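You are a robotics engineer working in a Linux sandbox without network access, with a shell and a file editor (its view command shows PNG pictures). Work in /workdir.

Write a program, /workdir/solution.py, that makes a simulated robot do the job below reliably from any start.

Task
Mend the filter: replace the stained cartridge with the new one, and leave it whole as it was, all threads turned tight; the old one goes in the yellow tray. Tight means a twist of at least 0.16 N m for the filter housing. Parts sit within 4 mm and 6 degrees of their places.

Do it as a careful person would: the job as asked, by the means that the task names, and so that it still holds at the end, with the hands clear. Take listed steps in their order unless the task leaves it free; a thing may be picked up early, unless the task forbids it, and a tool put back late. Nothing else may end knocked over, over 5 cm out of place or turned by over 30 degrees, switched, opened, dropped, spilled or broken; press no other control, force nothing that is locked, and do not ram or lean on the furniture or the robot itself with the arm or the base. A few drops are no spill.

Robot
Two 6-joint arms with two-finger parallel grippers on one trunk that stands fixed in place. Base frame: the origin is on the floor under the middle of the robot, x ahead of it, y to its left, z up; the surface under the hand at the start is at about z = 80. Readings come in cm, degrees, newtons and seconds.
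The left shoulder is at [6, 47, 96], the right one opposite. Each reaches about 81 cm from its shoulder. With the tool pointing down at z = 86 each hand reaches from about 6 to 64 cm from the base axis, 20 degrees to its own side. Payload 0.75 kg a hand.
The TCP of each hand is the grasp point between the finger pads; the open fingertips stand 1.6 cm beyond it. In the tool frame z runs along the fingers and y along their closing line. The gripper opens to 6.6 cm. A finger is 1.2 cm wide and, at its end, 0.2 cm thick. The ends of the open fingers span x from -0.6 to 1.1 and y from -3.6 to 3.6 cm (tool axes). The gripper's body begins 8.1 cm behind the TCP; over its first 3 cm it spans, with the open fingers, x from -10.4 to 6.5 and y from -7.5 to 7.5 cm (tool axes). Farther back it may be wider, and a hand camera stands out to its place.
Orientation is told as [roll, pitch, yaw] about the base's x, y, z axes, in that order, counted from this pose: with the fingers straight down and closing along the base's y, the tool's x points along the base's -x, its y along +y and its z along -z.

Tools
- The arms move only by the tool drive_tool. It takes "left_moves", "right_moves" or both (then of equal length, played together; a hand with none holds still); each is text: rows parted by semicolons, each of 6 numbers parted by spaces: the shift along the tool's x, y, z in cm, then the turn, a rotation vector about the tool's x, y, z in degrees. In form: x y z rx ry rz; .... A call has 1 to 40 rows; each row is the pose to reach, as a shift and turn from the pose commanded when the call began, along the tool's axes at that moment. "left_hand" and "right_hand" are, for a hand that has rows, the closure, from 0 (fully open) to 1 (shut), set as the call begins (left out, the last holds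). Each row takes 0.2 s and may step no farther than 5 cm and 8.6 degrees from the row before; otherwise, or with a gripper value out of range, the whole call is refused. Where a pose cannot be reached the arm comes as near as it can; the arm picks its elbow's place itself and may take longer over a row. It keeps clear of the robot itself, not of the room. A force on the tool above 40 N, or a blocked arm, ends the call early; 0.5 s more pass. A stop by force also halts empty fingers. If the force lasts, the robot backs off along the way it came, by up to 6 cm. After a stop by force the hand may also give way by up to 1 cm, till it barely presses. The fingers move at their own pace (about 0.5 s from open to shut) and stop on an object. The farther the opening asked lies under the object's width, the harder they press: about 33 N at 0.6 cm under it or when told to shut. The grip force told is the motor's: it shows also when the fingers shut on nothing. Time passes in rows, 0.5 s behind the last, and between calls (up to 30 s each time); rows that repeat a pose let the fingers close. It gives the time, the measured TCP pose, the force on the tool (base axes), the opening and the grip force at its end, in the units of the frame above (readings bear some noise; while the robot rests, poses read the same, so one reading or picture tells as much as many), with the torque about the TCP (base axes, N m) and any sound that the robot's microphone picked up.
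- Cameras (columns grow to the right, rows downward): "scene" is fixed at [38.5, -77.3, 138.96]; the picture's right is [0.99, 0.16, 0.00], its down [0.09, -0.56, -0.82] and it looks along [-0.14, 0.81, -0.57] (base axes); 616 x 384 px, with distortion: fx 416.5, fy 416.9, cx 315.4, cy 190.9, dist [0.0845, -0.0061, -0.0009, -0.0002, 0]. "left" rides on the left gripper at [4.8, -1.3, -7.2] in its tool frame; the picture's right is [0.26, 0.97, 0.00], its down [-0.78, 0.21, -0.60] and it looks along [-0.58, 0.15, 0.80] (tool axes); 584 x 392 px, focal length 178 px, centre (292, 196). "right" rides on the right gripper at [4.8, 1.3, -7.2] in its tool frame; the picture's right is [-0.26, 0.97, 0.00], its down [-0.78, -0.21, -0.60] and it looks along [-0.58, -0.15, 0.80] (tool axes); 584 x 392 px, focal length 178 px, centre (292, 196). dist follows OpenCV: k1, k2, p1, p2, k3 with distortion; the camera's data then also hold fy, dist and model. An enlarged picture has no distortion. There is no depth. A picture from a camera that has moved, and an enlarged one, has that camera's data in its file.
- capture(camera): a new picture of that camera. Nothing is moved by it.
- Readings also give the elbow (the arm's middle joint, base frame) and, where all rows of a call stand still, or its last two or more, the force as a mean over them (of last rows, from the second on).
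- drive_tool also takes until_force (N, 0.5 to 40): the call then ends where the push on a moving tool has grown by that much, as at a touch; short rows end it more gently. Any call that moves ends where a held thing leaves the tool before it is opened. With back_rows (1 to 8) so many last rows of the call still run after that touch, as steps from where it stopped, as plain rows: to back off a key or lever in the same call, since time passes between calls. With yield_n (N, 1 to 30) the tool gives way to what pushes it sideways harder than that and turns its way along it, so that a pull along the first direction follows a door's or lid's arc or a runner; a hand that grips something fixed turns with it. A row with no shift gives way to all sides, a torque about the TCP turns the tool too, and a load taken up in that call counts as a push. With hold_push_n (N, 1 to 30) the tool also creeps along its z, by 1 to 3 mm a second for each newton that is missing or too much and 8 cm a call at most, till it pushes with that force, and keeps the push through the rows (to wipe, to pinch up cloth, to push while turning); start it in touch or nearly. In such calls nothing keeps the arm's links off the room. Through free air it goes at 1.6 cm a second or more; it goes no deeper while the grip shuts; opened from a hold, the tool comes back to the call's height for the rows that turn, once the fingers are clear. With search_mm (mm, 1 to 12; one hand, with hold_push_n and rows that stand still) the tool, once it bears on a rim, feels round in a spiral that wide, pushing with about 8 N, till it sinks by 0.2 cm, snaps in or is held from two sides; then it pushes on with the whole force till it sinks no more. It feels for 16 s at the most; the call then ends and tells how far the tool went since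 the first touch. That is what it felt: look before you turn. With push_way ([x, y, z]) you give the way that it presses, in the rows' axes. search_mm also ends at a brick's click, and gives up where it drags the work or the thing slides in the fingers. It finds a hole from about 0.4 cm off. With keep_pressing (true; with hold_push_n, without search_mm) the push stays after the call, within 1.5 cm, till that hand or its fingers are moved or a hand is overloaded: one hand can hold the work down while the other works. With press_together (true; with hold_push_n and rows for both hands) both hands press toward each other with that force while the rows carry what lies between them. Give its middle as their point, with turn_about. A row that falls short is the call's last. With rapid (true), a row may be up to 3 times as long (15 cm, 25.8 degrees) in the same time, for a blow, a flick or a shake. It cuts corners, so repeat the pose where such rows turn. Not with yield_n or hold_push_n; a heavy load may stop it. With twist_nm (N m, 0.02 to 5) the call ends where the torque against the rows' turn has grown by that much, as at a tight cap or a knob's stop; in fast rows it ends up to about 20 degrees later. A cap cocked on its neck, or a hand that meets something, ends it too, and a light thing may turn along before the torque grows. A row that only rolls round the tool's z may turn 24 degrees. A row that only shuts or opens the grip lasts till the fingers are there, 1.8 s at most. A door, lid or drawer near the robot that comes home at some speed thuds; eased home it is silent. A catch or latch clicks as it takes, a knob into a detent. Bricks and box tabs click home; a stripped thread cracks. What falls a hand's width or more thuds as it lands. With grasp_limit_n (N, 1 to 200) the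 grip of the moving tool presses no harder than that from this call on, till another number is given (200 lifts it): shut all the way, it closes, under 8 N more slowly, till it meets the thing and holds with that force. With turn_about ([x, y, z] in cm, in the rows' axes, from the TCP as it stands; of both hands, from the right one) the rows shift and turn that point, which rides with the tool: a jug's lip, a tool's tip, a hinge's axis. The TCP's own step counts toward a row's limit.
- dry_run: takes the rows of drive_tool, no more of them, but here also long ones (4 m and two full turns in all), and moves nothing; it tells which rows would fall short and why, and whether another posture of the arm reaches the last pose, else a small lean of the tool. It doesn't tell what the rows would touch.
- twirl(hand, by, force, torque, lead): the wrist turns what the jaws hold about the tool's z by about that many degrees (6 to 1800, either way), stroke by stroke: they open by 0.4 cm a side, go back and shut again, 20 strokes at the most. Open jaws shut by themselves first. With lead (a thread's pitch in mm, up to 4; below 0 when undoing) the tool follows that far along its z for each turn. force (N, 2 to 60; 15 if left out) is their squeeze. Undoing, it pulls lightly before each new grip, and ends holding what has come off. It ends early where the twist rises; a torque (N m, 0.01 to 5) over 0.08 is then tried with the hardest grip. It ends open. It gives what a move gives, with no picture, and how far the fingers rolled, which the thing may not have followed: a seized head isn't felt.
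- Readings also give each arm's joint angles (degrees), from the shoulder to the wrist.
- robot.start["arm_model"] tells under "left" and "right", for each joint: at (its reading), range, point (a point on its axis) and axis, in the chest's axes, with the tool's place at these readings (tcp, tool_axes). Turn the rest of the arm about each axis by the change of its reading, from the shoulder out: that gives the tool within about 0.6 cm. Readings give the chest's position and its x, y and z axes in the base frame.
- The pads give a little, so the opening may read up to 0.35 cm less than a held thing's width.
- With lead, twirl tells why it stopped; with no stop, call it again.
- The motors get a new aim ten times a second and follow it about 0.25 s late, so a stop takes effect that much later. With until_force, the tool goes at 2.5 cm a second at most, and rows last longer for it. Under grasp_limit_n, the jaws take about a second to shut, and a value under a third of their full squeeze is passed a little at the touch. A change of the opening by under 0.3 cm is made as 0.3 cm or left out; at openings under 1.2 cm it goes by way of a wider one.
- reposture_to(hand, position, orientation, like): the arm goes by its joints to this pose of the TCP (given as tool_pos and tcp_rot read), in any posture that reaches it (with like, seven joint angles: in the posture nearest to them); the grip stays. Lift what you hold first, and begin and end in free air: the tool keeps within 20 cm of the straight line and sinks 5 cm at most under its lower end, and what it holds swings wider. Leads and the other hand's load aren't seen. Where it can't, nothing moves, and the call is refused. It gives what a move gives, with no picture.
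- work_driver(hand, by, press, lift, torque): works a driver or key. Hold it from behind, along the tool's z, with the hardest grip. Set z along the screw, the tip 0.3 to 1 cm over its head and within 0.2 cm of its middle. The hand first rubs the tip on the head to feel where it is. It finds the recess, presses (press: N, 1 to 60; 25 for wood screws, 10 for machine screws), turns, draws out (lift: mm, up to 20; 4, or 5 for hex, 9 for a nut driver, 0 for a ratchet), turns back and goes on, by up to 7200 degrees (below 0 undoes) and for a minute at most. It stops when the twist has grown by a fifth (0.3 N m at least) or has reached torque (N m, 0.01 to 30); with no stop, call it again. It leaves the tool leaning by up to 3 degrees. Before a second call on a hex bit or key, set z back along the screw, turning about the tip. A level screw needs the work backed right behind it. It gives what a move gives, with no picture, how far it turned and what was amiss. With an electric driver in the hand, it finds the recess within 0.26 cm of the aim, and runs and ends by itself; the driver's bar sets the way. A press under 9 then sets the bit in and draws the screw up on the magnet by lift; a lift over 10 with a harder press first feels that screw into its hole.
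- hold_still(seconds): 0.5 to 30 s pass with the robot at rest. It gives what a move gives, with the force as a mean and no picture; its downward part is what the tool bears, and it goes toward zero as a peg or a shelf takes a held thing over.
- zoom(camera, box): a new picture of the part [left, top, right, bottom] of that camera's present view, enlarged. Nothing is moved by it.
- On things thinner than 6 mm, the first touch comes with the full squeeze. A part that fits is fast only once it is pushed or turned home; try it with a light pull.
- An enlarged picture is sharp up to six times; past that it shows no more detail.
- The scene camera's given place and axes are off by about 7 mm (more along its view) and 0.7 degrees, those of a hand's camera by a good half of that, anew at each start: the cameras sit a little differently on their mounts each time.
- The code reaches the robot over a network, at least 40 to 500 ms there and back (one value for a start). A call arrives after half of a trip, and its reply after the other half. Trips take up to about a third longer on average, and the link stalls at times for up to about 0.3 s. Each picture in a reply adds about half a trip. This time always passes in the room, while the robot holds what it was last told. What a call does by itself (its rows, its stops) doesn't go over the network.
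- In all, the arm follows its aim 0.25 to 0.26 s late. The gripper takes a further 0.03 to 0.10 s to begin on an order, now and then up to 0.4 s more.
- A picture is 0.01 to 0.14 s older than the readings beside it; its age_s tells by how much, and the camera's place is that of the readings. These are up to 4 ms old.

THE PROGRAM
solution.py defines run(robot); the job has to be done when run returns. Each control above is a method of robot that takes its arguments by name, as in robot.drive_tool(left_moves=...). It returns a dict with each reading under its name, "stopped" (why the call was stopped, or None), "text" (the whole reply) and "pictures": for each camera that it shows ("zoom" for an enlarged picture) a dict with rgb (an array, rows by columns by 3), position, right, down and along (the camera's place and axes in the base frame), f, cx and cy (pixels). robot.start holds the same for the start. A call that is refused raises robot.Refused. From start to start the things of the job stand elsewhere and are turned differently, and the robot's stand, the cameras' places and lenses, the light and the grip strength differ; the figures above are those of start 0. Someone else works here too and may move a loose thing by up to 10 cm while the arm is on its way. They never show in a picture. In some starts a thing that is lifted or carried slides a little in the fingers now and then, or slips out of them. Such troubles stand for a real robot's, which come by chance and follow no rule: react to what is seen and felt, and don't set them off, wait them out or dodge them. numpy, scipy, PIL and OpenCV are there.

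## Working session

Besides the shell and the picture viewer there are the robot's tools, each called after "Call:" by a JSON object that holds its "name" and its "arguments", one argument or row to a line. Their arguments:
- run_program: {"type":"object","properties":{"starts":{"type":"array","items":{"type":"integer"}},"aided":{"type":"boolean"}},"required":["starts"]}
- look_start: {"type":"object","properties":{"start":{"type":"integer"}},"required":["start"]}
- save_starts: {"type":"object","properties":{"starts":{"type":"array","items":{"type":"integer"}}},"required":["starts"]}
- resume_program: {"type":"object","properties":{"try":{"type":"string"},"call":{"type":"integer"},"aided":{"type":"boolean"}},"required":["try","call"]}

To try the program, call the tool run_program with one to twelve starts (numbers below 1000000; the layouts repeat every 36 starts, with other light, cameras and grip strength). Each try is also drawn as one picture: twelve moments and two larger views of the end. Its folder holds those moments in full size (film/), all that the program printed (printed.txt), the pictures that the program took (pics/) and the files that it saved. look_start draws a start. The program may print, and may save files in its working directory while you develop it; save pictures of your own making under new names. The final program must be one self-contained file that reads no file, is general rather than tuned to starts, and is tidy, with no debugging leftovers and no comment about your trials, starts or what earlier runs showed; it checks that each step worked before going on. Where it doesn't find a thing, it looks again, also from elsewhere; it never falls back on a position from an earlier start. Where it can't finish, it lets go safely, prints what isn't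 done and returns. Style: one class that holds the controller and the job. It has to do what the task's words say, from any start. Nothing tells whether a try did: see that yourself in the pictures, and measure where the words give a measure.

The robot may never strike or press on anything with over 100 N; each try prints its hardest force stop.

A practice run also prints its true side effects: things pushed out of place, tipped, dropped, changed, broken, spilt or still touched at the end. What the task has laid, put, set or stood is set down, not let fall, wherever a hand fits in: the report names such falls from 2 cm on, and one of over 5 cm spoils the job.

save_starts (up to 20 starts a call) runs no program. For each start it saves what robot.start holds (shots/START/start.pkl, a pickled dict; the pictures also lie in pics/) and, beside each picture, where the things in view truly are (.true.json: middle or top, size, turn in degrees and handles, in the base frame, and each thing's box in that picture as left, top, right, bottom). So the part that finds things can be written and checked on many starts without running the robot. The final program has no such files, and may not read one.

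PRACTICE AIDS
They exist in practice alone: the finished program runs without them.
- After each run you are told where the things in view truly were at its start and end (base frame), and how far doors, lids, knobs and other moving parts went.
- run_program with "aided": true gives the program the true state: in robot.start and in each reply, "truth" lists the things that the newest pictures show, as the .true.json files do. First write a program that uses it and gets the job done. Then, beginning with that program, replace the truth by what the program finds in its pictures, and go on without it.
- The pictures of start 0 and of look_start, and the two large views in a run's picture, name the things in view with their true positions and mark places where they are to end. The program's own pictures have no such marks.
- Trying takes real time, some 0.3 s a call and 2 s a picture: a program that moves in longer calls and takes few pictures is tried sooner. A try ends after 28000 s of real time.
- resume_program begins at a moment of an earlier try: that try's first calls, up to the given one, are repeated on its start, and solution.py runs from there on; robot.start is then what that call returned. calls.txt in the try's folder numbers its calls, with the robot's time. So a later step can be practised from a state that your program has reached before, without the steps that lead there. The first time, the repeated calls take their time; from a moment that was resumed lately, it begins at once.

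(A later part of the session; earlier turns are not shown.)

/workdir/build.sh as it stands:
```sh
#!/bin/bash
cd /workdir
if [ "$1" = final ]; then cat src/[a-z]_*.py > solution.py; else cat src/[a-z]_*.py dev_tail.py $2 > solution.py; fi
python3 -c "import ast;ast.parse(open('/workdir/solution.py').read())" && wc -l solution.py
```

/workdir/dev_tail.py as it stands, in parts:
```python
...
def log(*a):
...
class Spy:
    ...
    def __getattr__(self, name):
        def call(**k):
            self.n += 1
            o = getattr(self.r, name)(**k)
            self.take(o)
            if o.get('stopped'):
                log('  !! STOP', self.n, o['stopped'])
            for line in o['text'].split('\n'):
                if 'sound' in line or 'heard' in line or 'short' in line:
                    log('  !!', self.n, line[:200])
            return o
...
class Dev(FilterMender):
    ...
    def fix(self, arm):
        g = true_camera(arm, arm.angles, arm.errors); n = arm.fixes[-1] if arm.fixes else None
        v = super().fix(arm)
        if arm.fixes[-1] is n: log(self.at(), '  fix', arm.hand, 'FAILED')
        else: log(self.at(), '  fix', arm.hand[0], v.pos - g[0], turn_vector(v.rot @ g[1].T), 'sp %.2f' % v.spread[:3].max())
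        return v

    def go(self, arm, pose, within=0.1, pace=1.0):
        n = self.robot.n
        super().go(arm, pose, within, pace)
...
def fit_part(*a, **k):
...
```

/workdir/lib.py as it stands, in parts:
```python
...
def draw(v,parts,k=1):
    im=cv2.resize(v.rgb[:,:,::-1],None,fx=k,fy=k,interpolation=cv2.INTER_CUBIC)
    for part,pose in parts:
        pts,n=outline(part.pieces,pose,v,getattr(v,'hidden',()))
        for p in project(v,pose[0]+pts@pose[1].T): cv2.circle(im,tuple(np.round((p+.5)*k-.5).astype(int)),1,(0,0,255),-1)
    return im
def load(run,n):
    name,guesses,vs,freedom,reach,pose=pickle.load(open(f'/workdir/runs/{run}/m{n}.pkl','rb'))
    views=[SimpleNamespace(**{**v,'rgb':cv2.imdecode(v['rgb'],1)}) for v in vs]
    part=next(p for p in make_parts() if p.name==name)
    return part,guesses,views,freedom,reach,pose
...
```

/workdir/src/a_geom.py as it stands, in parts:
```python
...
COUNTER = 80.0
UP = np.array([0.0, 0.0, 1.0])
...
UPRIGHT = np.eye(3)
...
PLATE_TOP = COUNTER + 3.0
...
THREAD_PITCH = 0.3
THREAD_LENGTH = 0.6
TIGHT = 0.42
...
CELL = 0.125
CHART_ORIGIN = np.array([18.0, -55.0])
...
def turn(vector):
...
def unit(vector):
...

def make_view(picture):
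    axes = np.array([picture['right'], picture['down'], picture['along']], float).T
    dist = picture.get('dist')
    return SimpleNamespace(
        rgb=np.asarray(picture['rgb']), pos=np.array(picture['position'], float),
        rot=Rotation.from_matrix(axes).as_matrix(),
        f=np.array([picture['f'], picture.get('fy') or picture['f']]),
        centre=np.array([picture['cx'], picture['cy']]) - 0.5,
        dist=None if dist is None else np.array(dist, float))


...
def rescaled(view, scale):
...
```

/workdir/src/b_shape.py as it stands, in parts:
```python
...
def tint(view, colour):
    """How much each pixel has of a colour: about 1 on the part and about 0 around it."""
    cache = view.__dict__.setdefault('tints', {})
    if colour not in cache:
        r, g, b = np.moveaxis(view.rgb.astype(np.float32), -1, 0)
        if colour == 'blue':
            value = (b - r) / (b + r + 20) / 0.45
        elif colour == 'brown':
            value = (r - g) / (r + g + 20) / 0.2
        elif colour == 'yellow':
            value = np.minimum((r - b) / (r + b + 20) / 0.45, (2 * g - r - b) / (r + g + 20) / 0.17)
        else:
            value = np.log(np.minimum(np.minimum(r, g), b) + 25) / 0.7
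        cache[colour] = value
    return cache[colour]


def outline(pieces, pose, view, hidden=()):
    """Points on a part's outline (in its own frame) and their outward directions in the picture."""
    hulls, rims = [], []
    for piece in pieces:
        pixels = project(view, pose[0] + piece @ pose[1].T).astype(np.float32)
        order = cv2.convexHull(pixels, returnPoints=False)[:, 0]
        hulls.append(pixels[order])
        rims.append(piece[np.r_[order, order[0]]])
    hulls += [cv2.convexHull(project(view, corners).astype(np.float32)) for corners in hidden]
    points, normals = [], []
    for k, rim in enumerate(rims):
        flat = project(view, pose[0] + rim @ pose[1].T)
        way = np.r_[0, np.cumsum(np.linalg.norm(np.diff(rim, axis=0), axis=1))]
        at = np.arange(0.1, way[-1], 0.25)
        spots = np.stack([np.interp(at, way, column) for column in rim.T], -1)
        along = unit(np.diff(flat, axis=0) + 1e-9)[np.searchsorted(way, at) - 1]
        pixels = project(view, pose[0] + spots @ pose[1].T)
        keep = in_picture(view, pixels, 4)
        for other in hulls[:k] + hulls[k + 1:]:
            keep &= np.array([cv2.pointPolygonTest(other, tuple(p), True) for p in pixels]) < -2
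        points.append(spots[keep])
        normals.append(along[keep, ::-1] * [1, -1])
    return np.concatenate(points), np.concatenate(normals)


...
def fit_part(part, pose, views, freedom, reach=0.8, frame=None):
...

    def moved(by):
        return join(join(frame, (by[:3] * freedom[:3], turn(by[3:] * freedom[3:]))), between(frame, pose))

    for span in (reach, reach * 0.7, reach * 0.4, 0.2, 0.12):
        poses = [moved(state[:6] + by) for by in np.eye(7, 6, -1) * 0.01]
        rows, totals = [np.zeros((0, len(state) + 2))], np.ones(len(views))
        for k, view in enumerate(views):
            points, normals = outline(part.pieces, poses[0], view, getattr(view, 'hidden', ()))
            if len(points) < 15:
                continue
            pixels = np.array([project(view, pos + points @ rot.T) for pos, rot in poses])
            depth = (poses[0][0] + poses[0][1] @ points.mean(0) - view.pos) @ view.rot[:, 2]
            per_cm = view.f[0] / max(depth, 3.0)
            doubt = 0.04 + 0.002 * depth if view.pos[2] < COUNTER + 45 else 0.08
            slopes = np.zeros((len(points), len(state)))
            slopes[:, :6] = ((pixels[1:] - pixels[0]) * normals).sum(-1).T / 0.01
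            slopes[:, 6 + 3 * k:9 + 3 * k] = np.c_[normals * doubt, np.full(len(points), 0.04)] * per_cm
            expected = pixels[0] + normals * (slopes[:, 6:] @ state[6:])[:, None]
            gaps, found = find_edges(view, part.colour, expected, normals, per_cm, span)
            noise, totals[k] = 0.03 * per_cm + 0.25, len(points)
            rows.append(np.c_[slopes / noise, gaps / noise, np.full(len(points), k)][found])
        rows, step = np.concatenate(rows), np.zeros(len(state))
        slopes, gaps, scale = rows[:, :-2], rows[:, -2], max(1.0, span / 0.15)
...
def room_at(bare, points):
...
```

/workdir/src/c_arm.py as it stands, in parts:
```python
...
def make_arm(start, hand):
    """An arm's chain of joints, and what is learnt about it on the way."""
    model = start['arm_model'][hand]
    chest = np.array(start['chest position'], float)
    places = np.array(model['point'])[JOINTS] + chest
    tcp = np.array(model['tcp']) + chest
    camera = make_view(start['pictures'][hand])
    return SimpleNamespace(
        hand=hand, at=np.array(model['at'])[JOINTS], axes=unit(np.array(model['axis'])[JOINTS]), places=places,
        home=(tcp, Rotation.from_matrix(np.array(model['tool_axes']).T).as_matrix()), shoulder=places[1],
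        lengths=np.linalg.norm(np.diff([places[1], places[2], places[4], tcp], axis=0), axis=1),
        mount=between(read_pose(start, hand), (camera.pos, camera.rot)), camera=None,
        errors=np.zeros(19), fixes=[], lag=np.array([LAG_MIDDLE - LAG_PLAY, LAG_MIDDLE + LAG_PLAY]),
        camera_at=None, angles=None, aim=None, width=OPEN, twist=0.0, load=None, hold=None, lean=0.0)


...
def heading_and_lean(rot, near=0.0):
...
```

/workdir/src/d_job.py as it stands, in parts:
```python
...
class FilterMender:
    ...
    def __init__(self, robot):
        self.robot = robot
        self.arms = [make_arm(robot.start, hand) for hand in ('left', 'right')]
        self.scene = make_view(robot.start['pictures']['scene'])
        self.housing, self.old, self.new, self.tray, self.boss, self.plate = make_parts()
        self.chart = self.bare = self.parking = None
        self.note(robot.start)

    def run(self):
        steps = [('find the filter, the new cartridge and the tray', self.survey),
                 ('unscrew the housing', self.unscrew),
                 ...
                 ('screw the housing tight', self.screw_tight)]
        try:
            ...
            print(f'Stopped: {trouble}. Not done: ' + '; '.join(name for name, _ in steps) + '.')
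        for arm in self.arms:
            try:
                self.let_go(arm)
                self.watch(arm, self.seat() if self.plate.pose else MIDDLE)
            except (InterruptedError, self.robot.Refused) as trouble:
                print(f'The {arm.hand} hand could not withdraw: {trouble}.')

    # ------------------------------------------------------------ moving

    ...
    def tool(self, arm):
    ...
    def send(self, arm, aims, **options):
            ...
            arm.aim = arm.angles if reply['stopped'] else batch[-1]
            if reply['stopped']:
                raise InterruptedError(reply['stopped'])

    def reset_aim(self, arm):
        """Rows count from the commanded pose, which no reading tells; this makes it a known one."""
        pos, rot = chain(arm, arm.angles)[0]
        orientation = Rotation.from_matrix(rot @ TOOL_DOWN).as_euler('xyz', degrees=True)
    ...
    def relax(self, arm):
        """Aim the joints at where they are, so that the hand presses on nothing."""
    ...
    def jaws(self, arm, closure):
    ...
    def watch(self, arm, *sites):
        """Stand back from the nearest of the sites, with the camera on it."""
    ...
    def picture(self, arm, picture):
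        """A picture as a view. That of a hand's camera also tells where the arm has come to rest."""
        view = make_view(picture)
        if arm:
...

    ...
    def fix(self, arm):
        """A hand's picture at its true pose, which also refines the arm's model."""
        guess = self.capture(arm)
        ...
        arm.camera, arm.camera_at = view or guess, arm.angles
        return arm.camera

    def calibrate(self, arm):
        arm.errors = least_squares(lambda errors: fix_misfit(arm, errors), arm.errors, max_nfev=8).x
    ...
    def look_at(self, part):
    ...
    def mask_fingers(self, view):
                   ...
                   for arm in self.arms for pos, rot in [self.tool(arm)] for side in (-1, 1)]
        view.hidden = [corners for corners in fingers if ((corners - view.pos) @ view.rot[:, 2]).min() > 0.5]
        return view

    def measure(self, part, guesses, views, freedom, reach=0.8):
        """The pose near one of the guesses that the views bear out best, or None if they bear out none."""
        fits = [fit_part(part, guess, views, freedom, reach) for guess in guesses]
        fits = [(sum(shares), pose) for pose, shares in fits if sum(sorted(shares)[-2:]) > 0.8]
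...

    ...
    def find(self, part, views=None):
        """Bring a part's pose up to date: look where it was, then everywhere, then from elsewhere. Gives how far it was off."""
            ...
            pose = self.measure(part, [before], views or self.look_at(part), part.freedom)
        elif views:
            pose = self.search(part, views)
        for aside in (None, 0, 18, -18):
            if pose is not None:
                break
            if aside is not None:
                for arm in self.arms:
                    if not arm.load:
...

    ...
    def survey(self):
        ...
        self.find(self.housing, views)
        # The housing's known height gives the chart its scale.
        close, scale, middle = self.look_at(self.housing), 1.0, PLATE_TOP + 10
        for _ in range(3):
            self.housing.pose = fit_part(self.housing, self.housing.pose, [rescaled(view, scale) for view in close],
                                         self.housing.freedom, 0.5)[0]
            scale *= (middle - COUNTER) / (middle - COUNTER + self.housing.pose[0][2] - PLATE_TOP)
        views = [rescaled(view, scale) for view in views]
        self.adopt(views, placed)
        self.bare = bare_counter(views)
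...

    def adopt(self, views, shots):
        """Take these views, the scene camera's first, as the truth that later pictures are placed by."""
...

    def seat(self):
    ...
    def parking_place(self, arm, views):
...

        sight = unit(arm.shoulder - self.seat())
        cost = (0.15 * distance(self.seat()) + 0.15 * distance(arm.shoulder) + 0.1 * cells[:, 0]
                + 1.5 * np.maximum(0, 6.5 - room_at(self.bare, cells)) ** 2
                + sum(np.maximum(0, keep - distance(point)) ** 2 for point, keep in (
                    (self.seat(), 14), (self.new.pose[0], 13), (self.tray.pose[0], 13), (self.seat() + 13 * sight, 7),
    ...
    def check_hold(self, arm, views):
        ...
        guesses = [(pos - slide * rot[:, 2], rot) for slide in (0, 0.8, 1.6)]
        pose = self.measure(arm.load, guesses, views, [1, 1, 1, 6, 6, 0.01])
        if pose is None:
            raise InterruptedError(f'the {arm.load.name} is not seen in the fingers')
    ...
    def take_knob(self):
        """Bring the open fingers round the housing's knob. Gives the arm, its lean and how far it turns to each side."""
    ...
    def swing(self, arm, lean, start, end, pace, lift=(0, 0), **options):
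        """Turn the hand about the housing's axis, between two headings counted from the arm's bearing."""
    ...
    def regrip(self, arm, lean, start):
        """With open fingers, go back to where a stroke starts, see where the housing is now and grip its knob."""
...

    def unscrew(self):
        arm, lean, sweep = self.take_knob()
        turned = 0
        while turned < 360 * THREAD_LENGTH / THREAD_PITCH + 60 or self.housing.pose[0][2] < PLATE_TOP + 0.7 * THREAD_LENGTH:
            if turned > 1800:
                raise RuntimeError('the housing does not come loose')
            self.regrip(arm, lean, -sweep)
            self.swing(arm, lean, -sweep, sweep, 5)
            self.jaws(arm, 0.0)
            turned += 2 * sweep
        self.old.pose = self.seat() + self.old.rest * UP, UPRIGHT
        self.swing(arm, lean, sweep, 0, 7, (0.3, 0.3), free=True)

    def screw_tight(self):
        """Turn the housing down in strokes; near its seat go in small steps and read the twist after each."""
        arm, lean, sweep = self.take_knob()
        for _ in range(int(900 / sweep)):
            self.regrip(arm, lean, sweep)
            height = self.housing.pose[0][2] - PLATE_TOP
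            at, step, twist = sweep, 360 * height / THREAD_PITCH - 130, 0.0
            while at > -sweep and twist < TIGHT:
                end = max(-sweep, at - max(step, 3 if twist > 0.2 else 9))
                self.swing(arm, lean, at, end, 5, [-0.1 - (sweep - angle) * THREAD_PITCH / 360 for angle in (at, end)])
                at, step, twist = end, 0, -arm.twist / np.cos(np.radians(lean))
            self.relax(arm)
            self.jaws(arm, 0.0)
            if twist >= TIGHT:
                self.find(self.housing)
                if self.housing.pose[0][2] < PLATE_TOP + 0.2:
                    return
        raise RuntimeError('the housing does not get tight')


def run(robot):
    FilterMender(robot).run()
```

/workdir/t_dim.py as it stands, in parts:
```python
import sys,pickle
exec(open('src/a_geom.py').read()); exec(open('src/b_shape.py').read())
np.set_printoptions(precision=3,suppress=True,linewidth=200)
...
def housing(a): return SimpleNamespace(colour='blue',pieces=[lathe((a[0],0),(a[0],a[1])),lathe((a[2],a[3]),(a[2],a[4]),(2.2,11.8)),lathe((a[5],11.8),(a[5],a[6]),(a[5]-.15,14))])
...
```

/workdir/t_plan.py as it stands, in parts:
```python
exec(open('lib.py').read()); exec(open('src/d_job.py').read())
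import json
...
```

```bash
cd /workdir && python3 - <<'E'
s=open('src/b_shape.py').read()
s=s.replace('''            depth = (poses[0][0] + poses[0][1] @ points.mean(0) - view.pos) @ view.rot[:, 2]
            per_cm = view.f[0] / max(depth, 3.0)
            doubt = 0.04 + 0.002 * depth if view.pos[2] < COUNTER + 45 else 0.08
''','''            sight = poses[0][0] + poses[0][1] @ points.mean(0) - view.pos
            per_cm = view.f[0] / max(sight @ view.rot[:, 2], 3.0)
            doubt = 0.04 + 0.5 * sight @ sight / 60 ** 2 if view.on_hand else 0.08
''')
s=s.replace("getattr(view, 'hidden', ())","view.hidden")
s=s.replace("def outline(pieces, pose, view, hidden=()):","def outline(pieces, pose, view):").replace("outline(part.pieces, poses[0], view, view.hidden)","outline(part.pieces, poses[0], view)").replace("for corners in hidden]","for corners in view.hidden]")
s=s.replace("    cache = view.__dict__.setdefault('tints', {})\n    if colour not in cache:","    if colour not in view.tints:").replace("        cache[colour] = value\n    return cache[colour]","        view.tints[colour] = value\n    return view.tints[colour]")
open('src/b_shape.py','w').write(s)
s=open('src/a_geom.py').read()
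s=s.replace("def make_view(picture):","def make_view(picture, on_hand):").replace("        dist=None if dist is None else np.array(dist, float))","        dist=None if dist is None else np.array(dist, float), on_hand=on_hand, hidden=(), tints={})")
open('src/a_geom.py','w').write(s)
s=open('src/c_arm.py').read()
s=s.replace("make_view(start['pictures'][hand])","make_view(start['pictures'][hand], True)")
open('src/c_arm.py','w').write(s)
s=open('src/d_job.py').read()
s=s.replace("make_view(robot.start['pictures']['scene'])","make_view(robot.start['pictures']['scene'], False)").replace("view = make_view(picture)","view = make_view(picture, arm is not None)")
open('src/d_job.py','w').write(s)
s=open('lib.py').read()
s=s.replace("SimpleNamespace(**{**v,'rgb':cv2.imdecode(v['rgb'],1)})","SimpleNamespace(**{'on_hand':v['pos'][2]<125,'hidden':(),**v,'tints':{},'rgb':cv2.imdecode(v['rgb'],1)})").replace("outline(part.pieces,pose,v,getattr(v,'hidden',()))","outline(part.pieces,pose,v)")
open('lib.py','w').write(s)
E
python3 t_all.py 020_start18 020_start0 020_start4 018_start2 | grep -E "offset|stain"
```

```text
offset [-0.4   0.1  -0.18] rms new [0.08 0.12 0.11] old [0.09 0.14 0.15] nuis [0.44 0.51 0.41 0.35 0.42 0.71 0.38 0.27 0.43]
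   16 stain [0.37 0.22 0.01] [0.46 0.39 0.39] [-0.72 -0.5 ] 0 [0.68 0.93 0.93]
   19 stain [-0.02 -0.08  0.48] [ 0.01 -0.02  0.52] [4.21 3.69] 8 [0.85 0.79 0.99]
offset [ 0.1  -0.18  0.06] rms new [0.06 0.05 0.04] old [0.06 0.05 0.14] nuis [0.12 0.63 0.23 0.21 0.42 0.42 0.3  0.18 0.34]
   15 stain [0.13 0.13 0.08] [0.13 0.06 0.48] [-0.61 -1.01] 0 [1.   0.88 0.81]
   17 stain [0.09 0.07 0.07] [0.05 0.   0.51] [ 0.59 -0.27] 1 [0.9  0.81 0.91]
offset [ 0.4  -0.4  -0.25] rms new [0.07 0.11 0.09] old [0.07 0.1  0.21] nuis [0.25 1.14 0.61 0.25 0.51 0.92 0.29 0.21 0.39]
   20 stain [ 0.23  0.2  -0.12] [ 0.31  0.17 -0.02] [-0.92  0.29] 0 [0.17 0.88 1.  ]
   22 stain [0.02 0.31 0.29] [0.12 0.25 0.77] [ 1.04 -0.58] 3 [0.13 0.73 1.  ]
offset [-0.57  0.26  0.01] rms new [0.05 0.04 0.04] old [0.04 0.05 0.05] nuis [0.18 0.19 0.34 0.25 0.24 0.27 0.17 0.21 0.41]
   15 stain [ 0.02  0.02 -0.13] [-0.    0.02 -0.13] [-0.15  0.35] 0 [0.3  0.68 0.61]
   17 stain [0.05 0.07 0.01] [0.05 0.14 0.01] [-0.11 -0.16] 0 [0.23 0.7  0.68]
```

```bash
cd /workdir && python3 - <<'E'
s=open('src/d_job.py').read()
def rep(a,b,n=1):
    global s
    assert s.count(a)>=1,a
    s=s.replace(a,b)
rep('''            if reply['stopped']:
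                raise InterruptedError(reply['stopped'])
''','''            if reply['stopped']:
                raise InterruptedError(reply['stopped'])
            if 'out of reach' in reply['text']:
                self.reset_aim(arm)
                raise InterruptedError(f'the {arm.hand} hand falls short')
''')
rep('''    def measure(self, part, guesses, views, freedom, reach=0.8):''','''    def measure(self, part, guesses, views, freedom, reach=0.8, frame=None):''')
rep("fit_part(part, guess, views, freedom, reach) for","fit_part(part, guess, views, freedom, reach, frame) for")
rep('''        # The housing's known height gives the chart its scale.
        close, scale, middle = self.look_at(self.housing), 1.0, PLATE_TOP + 10
        for _ in range(3):
            self.housing.pose = fit_part(self.housing, self.housing.pose, [rescaled(view, scale) for view in close],
                                         self.housing.freedom, 0.5)[0]
            scale *= (middle - COUNTER) / (middle - COUNTER + self.housing.pose[0][2] - PLATE_TOP)
        views = [rescaled(view, scale) for view in views]
''','''        for arm in self.arms:
            self.watch(arm, self.housing.pose[0])
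            if self.fix(arm):
                views.append(self.mask_fingers(arm.camera))
                placed.append((arm, arm.angles, arm.camera))
        scale = self.true_scale()
        views = [rescaled(view, scale) for view in views]
''')
rep('''    def adopt(self, views, shots):''','''    def true_scale(self):
        """By how much the chart has to be stretched for the housing to stand at its known height."""
        self.find(self.housing)
        views, scale, height = self.look_at(self.housing), 1.0, PLATE_TOP + self.housing.top / 2 - COUNTER
        for _ in range(3):
            self.housing.pose = fit_part(self.housing, self.housing.pose, [rescaled(view, scale) for view in views],
                                         self.housing.freedom, 0.5)[0]
            scale = np.clip(scale * height / (height + self.housing.pose[0][2] - PLATE_TOP), 0.975, 1.025)
        return scale

    def adopt(self, views, shots):''')
rep('''        """A hand's picture at its true pose, which also refines the arm's model."""''','''        """Take a hand's picture and refine the arm's model by its true pose. Tells whether that was found."""''')
rep('''        return arm.camera

''','''        return view is not None

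''')
rep('''        pose = self.measure(arm.load, guesses, views, [1, 1, 1, 6, 6, 0.01])
''','''        frame = pos + arm.load.grip * rot[:, 2], turn([0, 0, heading_and_lean(self.tool(arm)[1])[0]])
        pose = self.measure(arm.load, guesses, views, [0.4, 0.2, 0.6, 1.5, 3, 0.01], frame=frame)
''')
rep('''        sight = unit(arm.shoulder - self.seat())
''','''        if views:
            self.find(self.new)
            self.find(self.tray)
        sight = unit(arm.shoulder - self.seat())
        width = self.bare.mean(1)
        front_edge = CHART_ORIGIN[0] + CELL * np.argmax(width > 0.3 * width.max())
''')
rep('''+ 1.5 * np.maximum(0, 6.5 - room_at(self.bare, cells)) ** 2
''','''+ 1.5 * np.maximum(0, 6.5 - room_at(self.bare, cells)) ** 2 + np.maximum(0, front_edge + 7 - cells[:, 0]) ** 2
''')
rep("self.chart = self.bare = self.parking = None","self.chart = self.bare = self.tight_height = None")
a=s.index('    def unscrew(self):'); b=s.index('def run(robot):')
s=s[:a]+'''    def unscrew(self):
        """Turn the housing up in strokes, past the end of its thread, and see that it has risen."""
        arm, lean, sweep = self.take_knob()
        self.tight_height = self.housing.pose[0][2]
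        for stroke in range(1, int(900 / sweep)):
            self.regrip(arm, lean, -sweep)
            self.swing(arm, lean, -sweep, sweep, 5)
            self.jaws(arm, 0.0)
            if 2 * sweep * stroke > 360 * THREAD_LENGTH / THREAD_PITCH + 70:
                self.swing(arm, lean, sweep, 0, 7, (0.3, 0.3), free=True)
                self.find(self.housing)
                if self.housing.pose[0][2] > self.tight_height + 0.7 * THREAD_LENGTH:
                    self.old.pose = self.seat() + self.old.rest * UP, UPRIGHT
                    return
        raise RuntimeError('the housing does not come loose')

    def screw_tight(self):
        """Turn the housing down in strokes; near its seat go in small steps and read the twist after each."""
        arm, lean, sweep = self.take_knob()
        for _ in range(int(900 / sweep)):
            self.regrip(arm, lean, sweep)
            at, twist = sweep, 0.0
            step = 360 * (self.housing.pose[0][2] - self.tight_height) / THREAD_PITCH - 130
            while at > -sweep and twist < TIGHT:
                end = max(-sweep, at - max(step, np.interp(twist, (0.08, 0.3), (8, 2))))
                self.swing(arm, lean, at, end, 5, [-0.1 - (sweep - angle) * THREAD_PITCH / 360 for angle in (at, end)])
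                at, step, twist = end, 0, -arm.twist / np.cos(np.radians(lean))
            self.relax(arm)
            self.jaws(arm, 0.0)
            if twist >= TIGHT:
                self.find(self.housing)
                if self.housing.pose[0][2] < self.tight_height + 0.15:
                    return
        raise RuntimeError('the housing does not get tight')


'''+s[b:]
open('src/d_job.py','w').write(s)
s=open('dev_tail.py').read()
rep("def measure(self, part, guesses, views, freedom, reach=0.8):\n        pose = super().measure(part, guesses, views, freedom, reach)","def measure(self, part, guesses, views, freedom, reach=0.8, frame=None):\n        pose = super().measure(part, guesses, views, freedom, reach, frame)")
rep("""        v = super().fix(arm)
        if arm.fixes[-1] is n:""","""        ok = super().fix(arm); v = arm.camera
        if not ok:""")
rep("""'sp %.2f' % v.spread[:3].max())
        return v""","""'sp %.2f' % v.spread[:3].max())
        return ok

    def true_scale(self):
        s = super().true_scale(); log('== scale', round(s, 4)); return s""")
rep("if 'sound' in line or 'heard' in line or 'short' in line:","if any(w in line for w in ('sound', 'heard', 'short', 'microphone', 'thud', 'crack', 'click')):")
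open('dev_tail.py','w').write(s)
E
cat > rep.sh <<'E'
#!/bin/bash
# compact report of runs: rep.sh 021
for d in /workdir/runs/$1_start*; do echo "--- $(basename $d) $(tail -1 $d/log.txt)"; grep -E "!!|NONE|FAILED|Error" $d/log.txt | cut -c1-${2:-150} | head -${3:-8}
grep -E "==" $d/log.txt | sed -E 's/^\[[0-9]+ t[0-9]+\] //; s/== //; s/choose //; s/ cartridge//; s/ scene.*//; s/ \[.*//' | tr '\n' ';'; echo; grep "  dr" $d/log.txt | tail -7 | sed 's/.*tw//' | tr '\n' ' '; echo; done
E
chmod +x rep.sh; ./build.sh
```

```text
1251 solution.py
```

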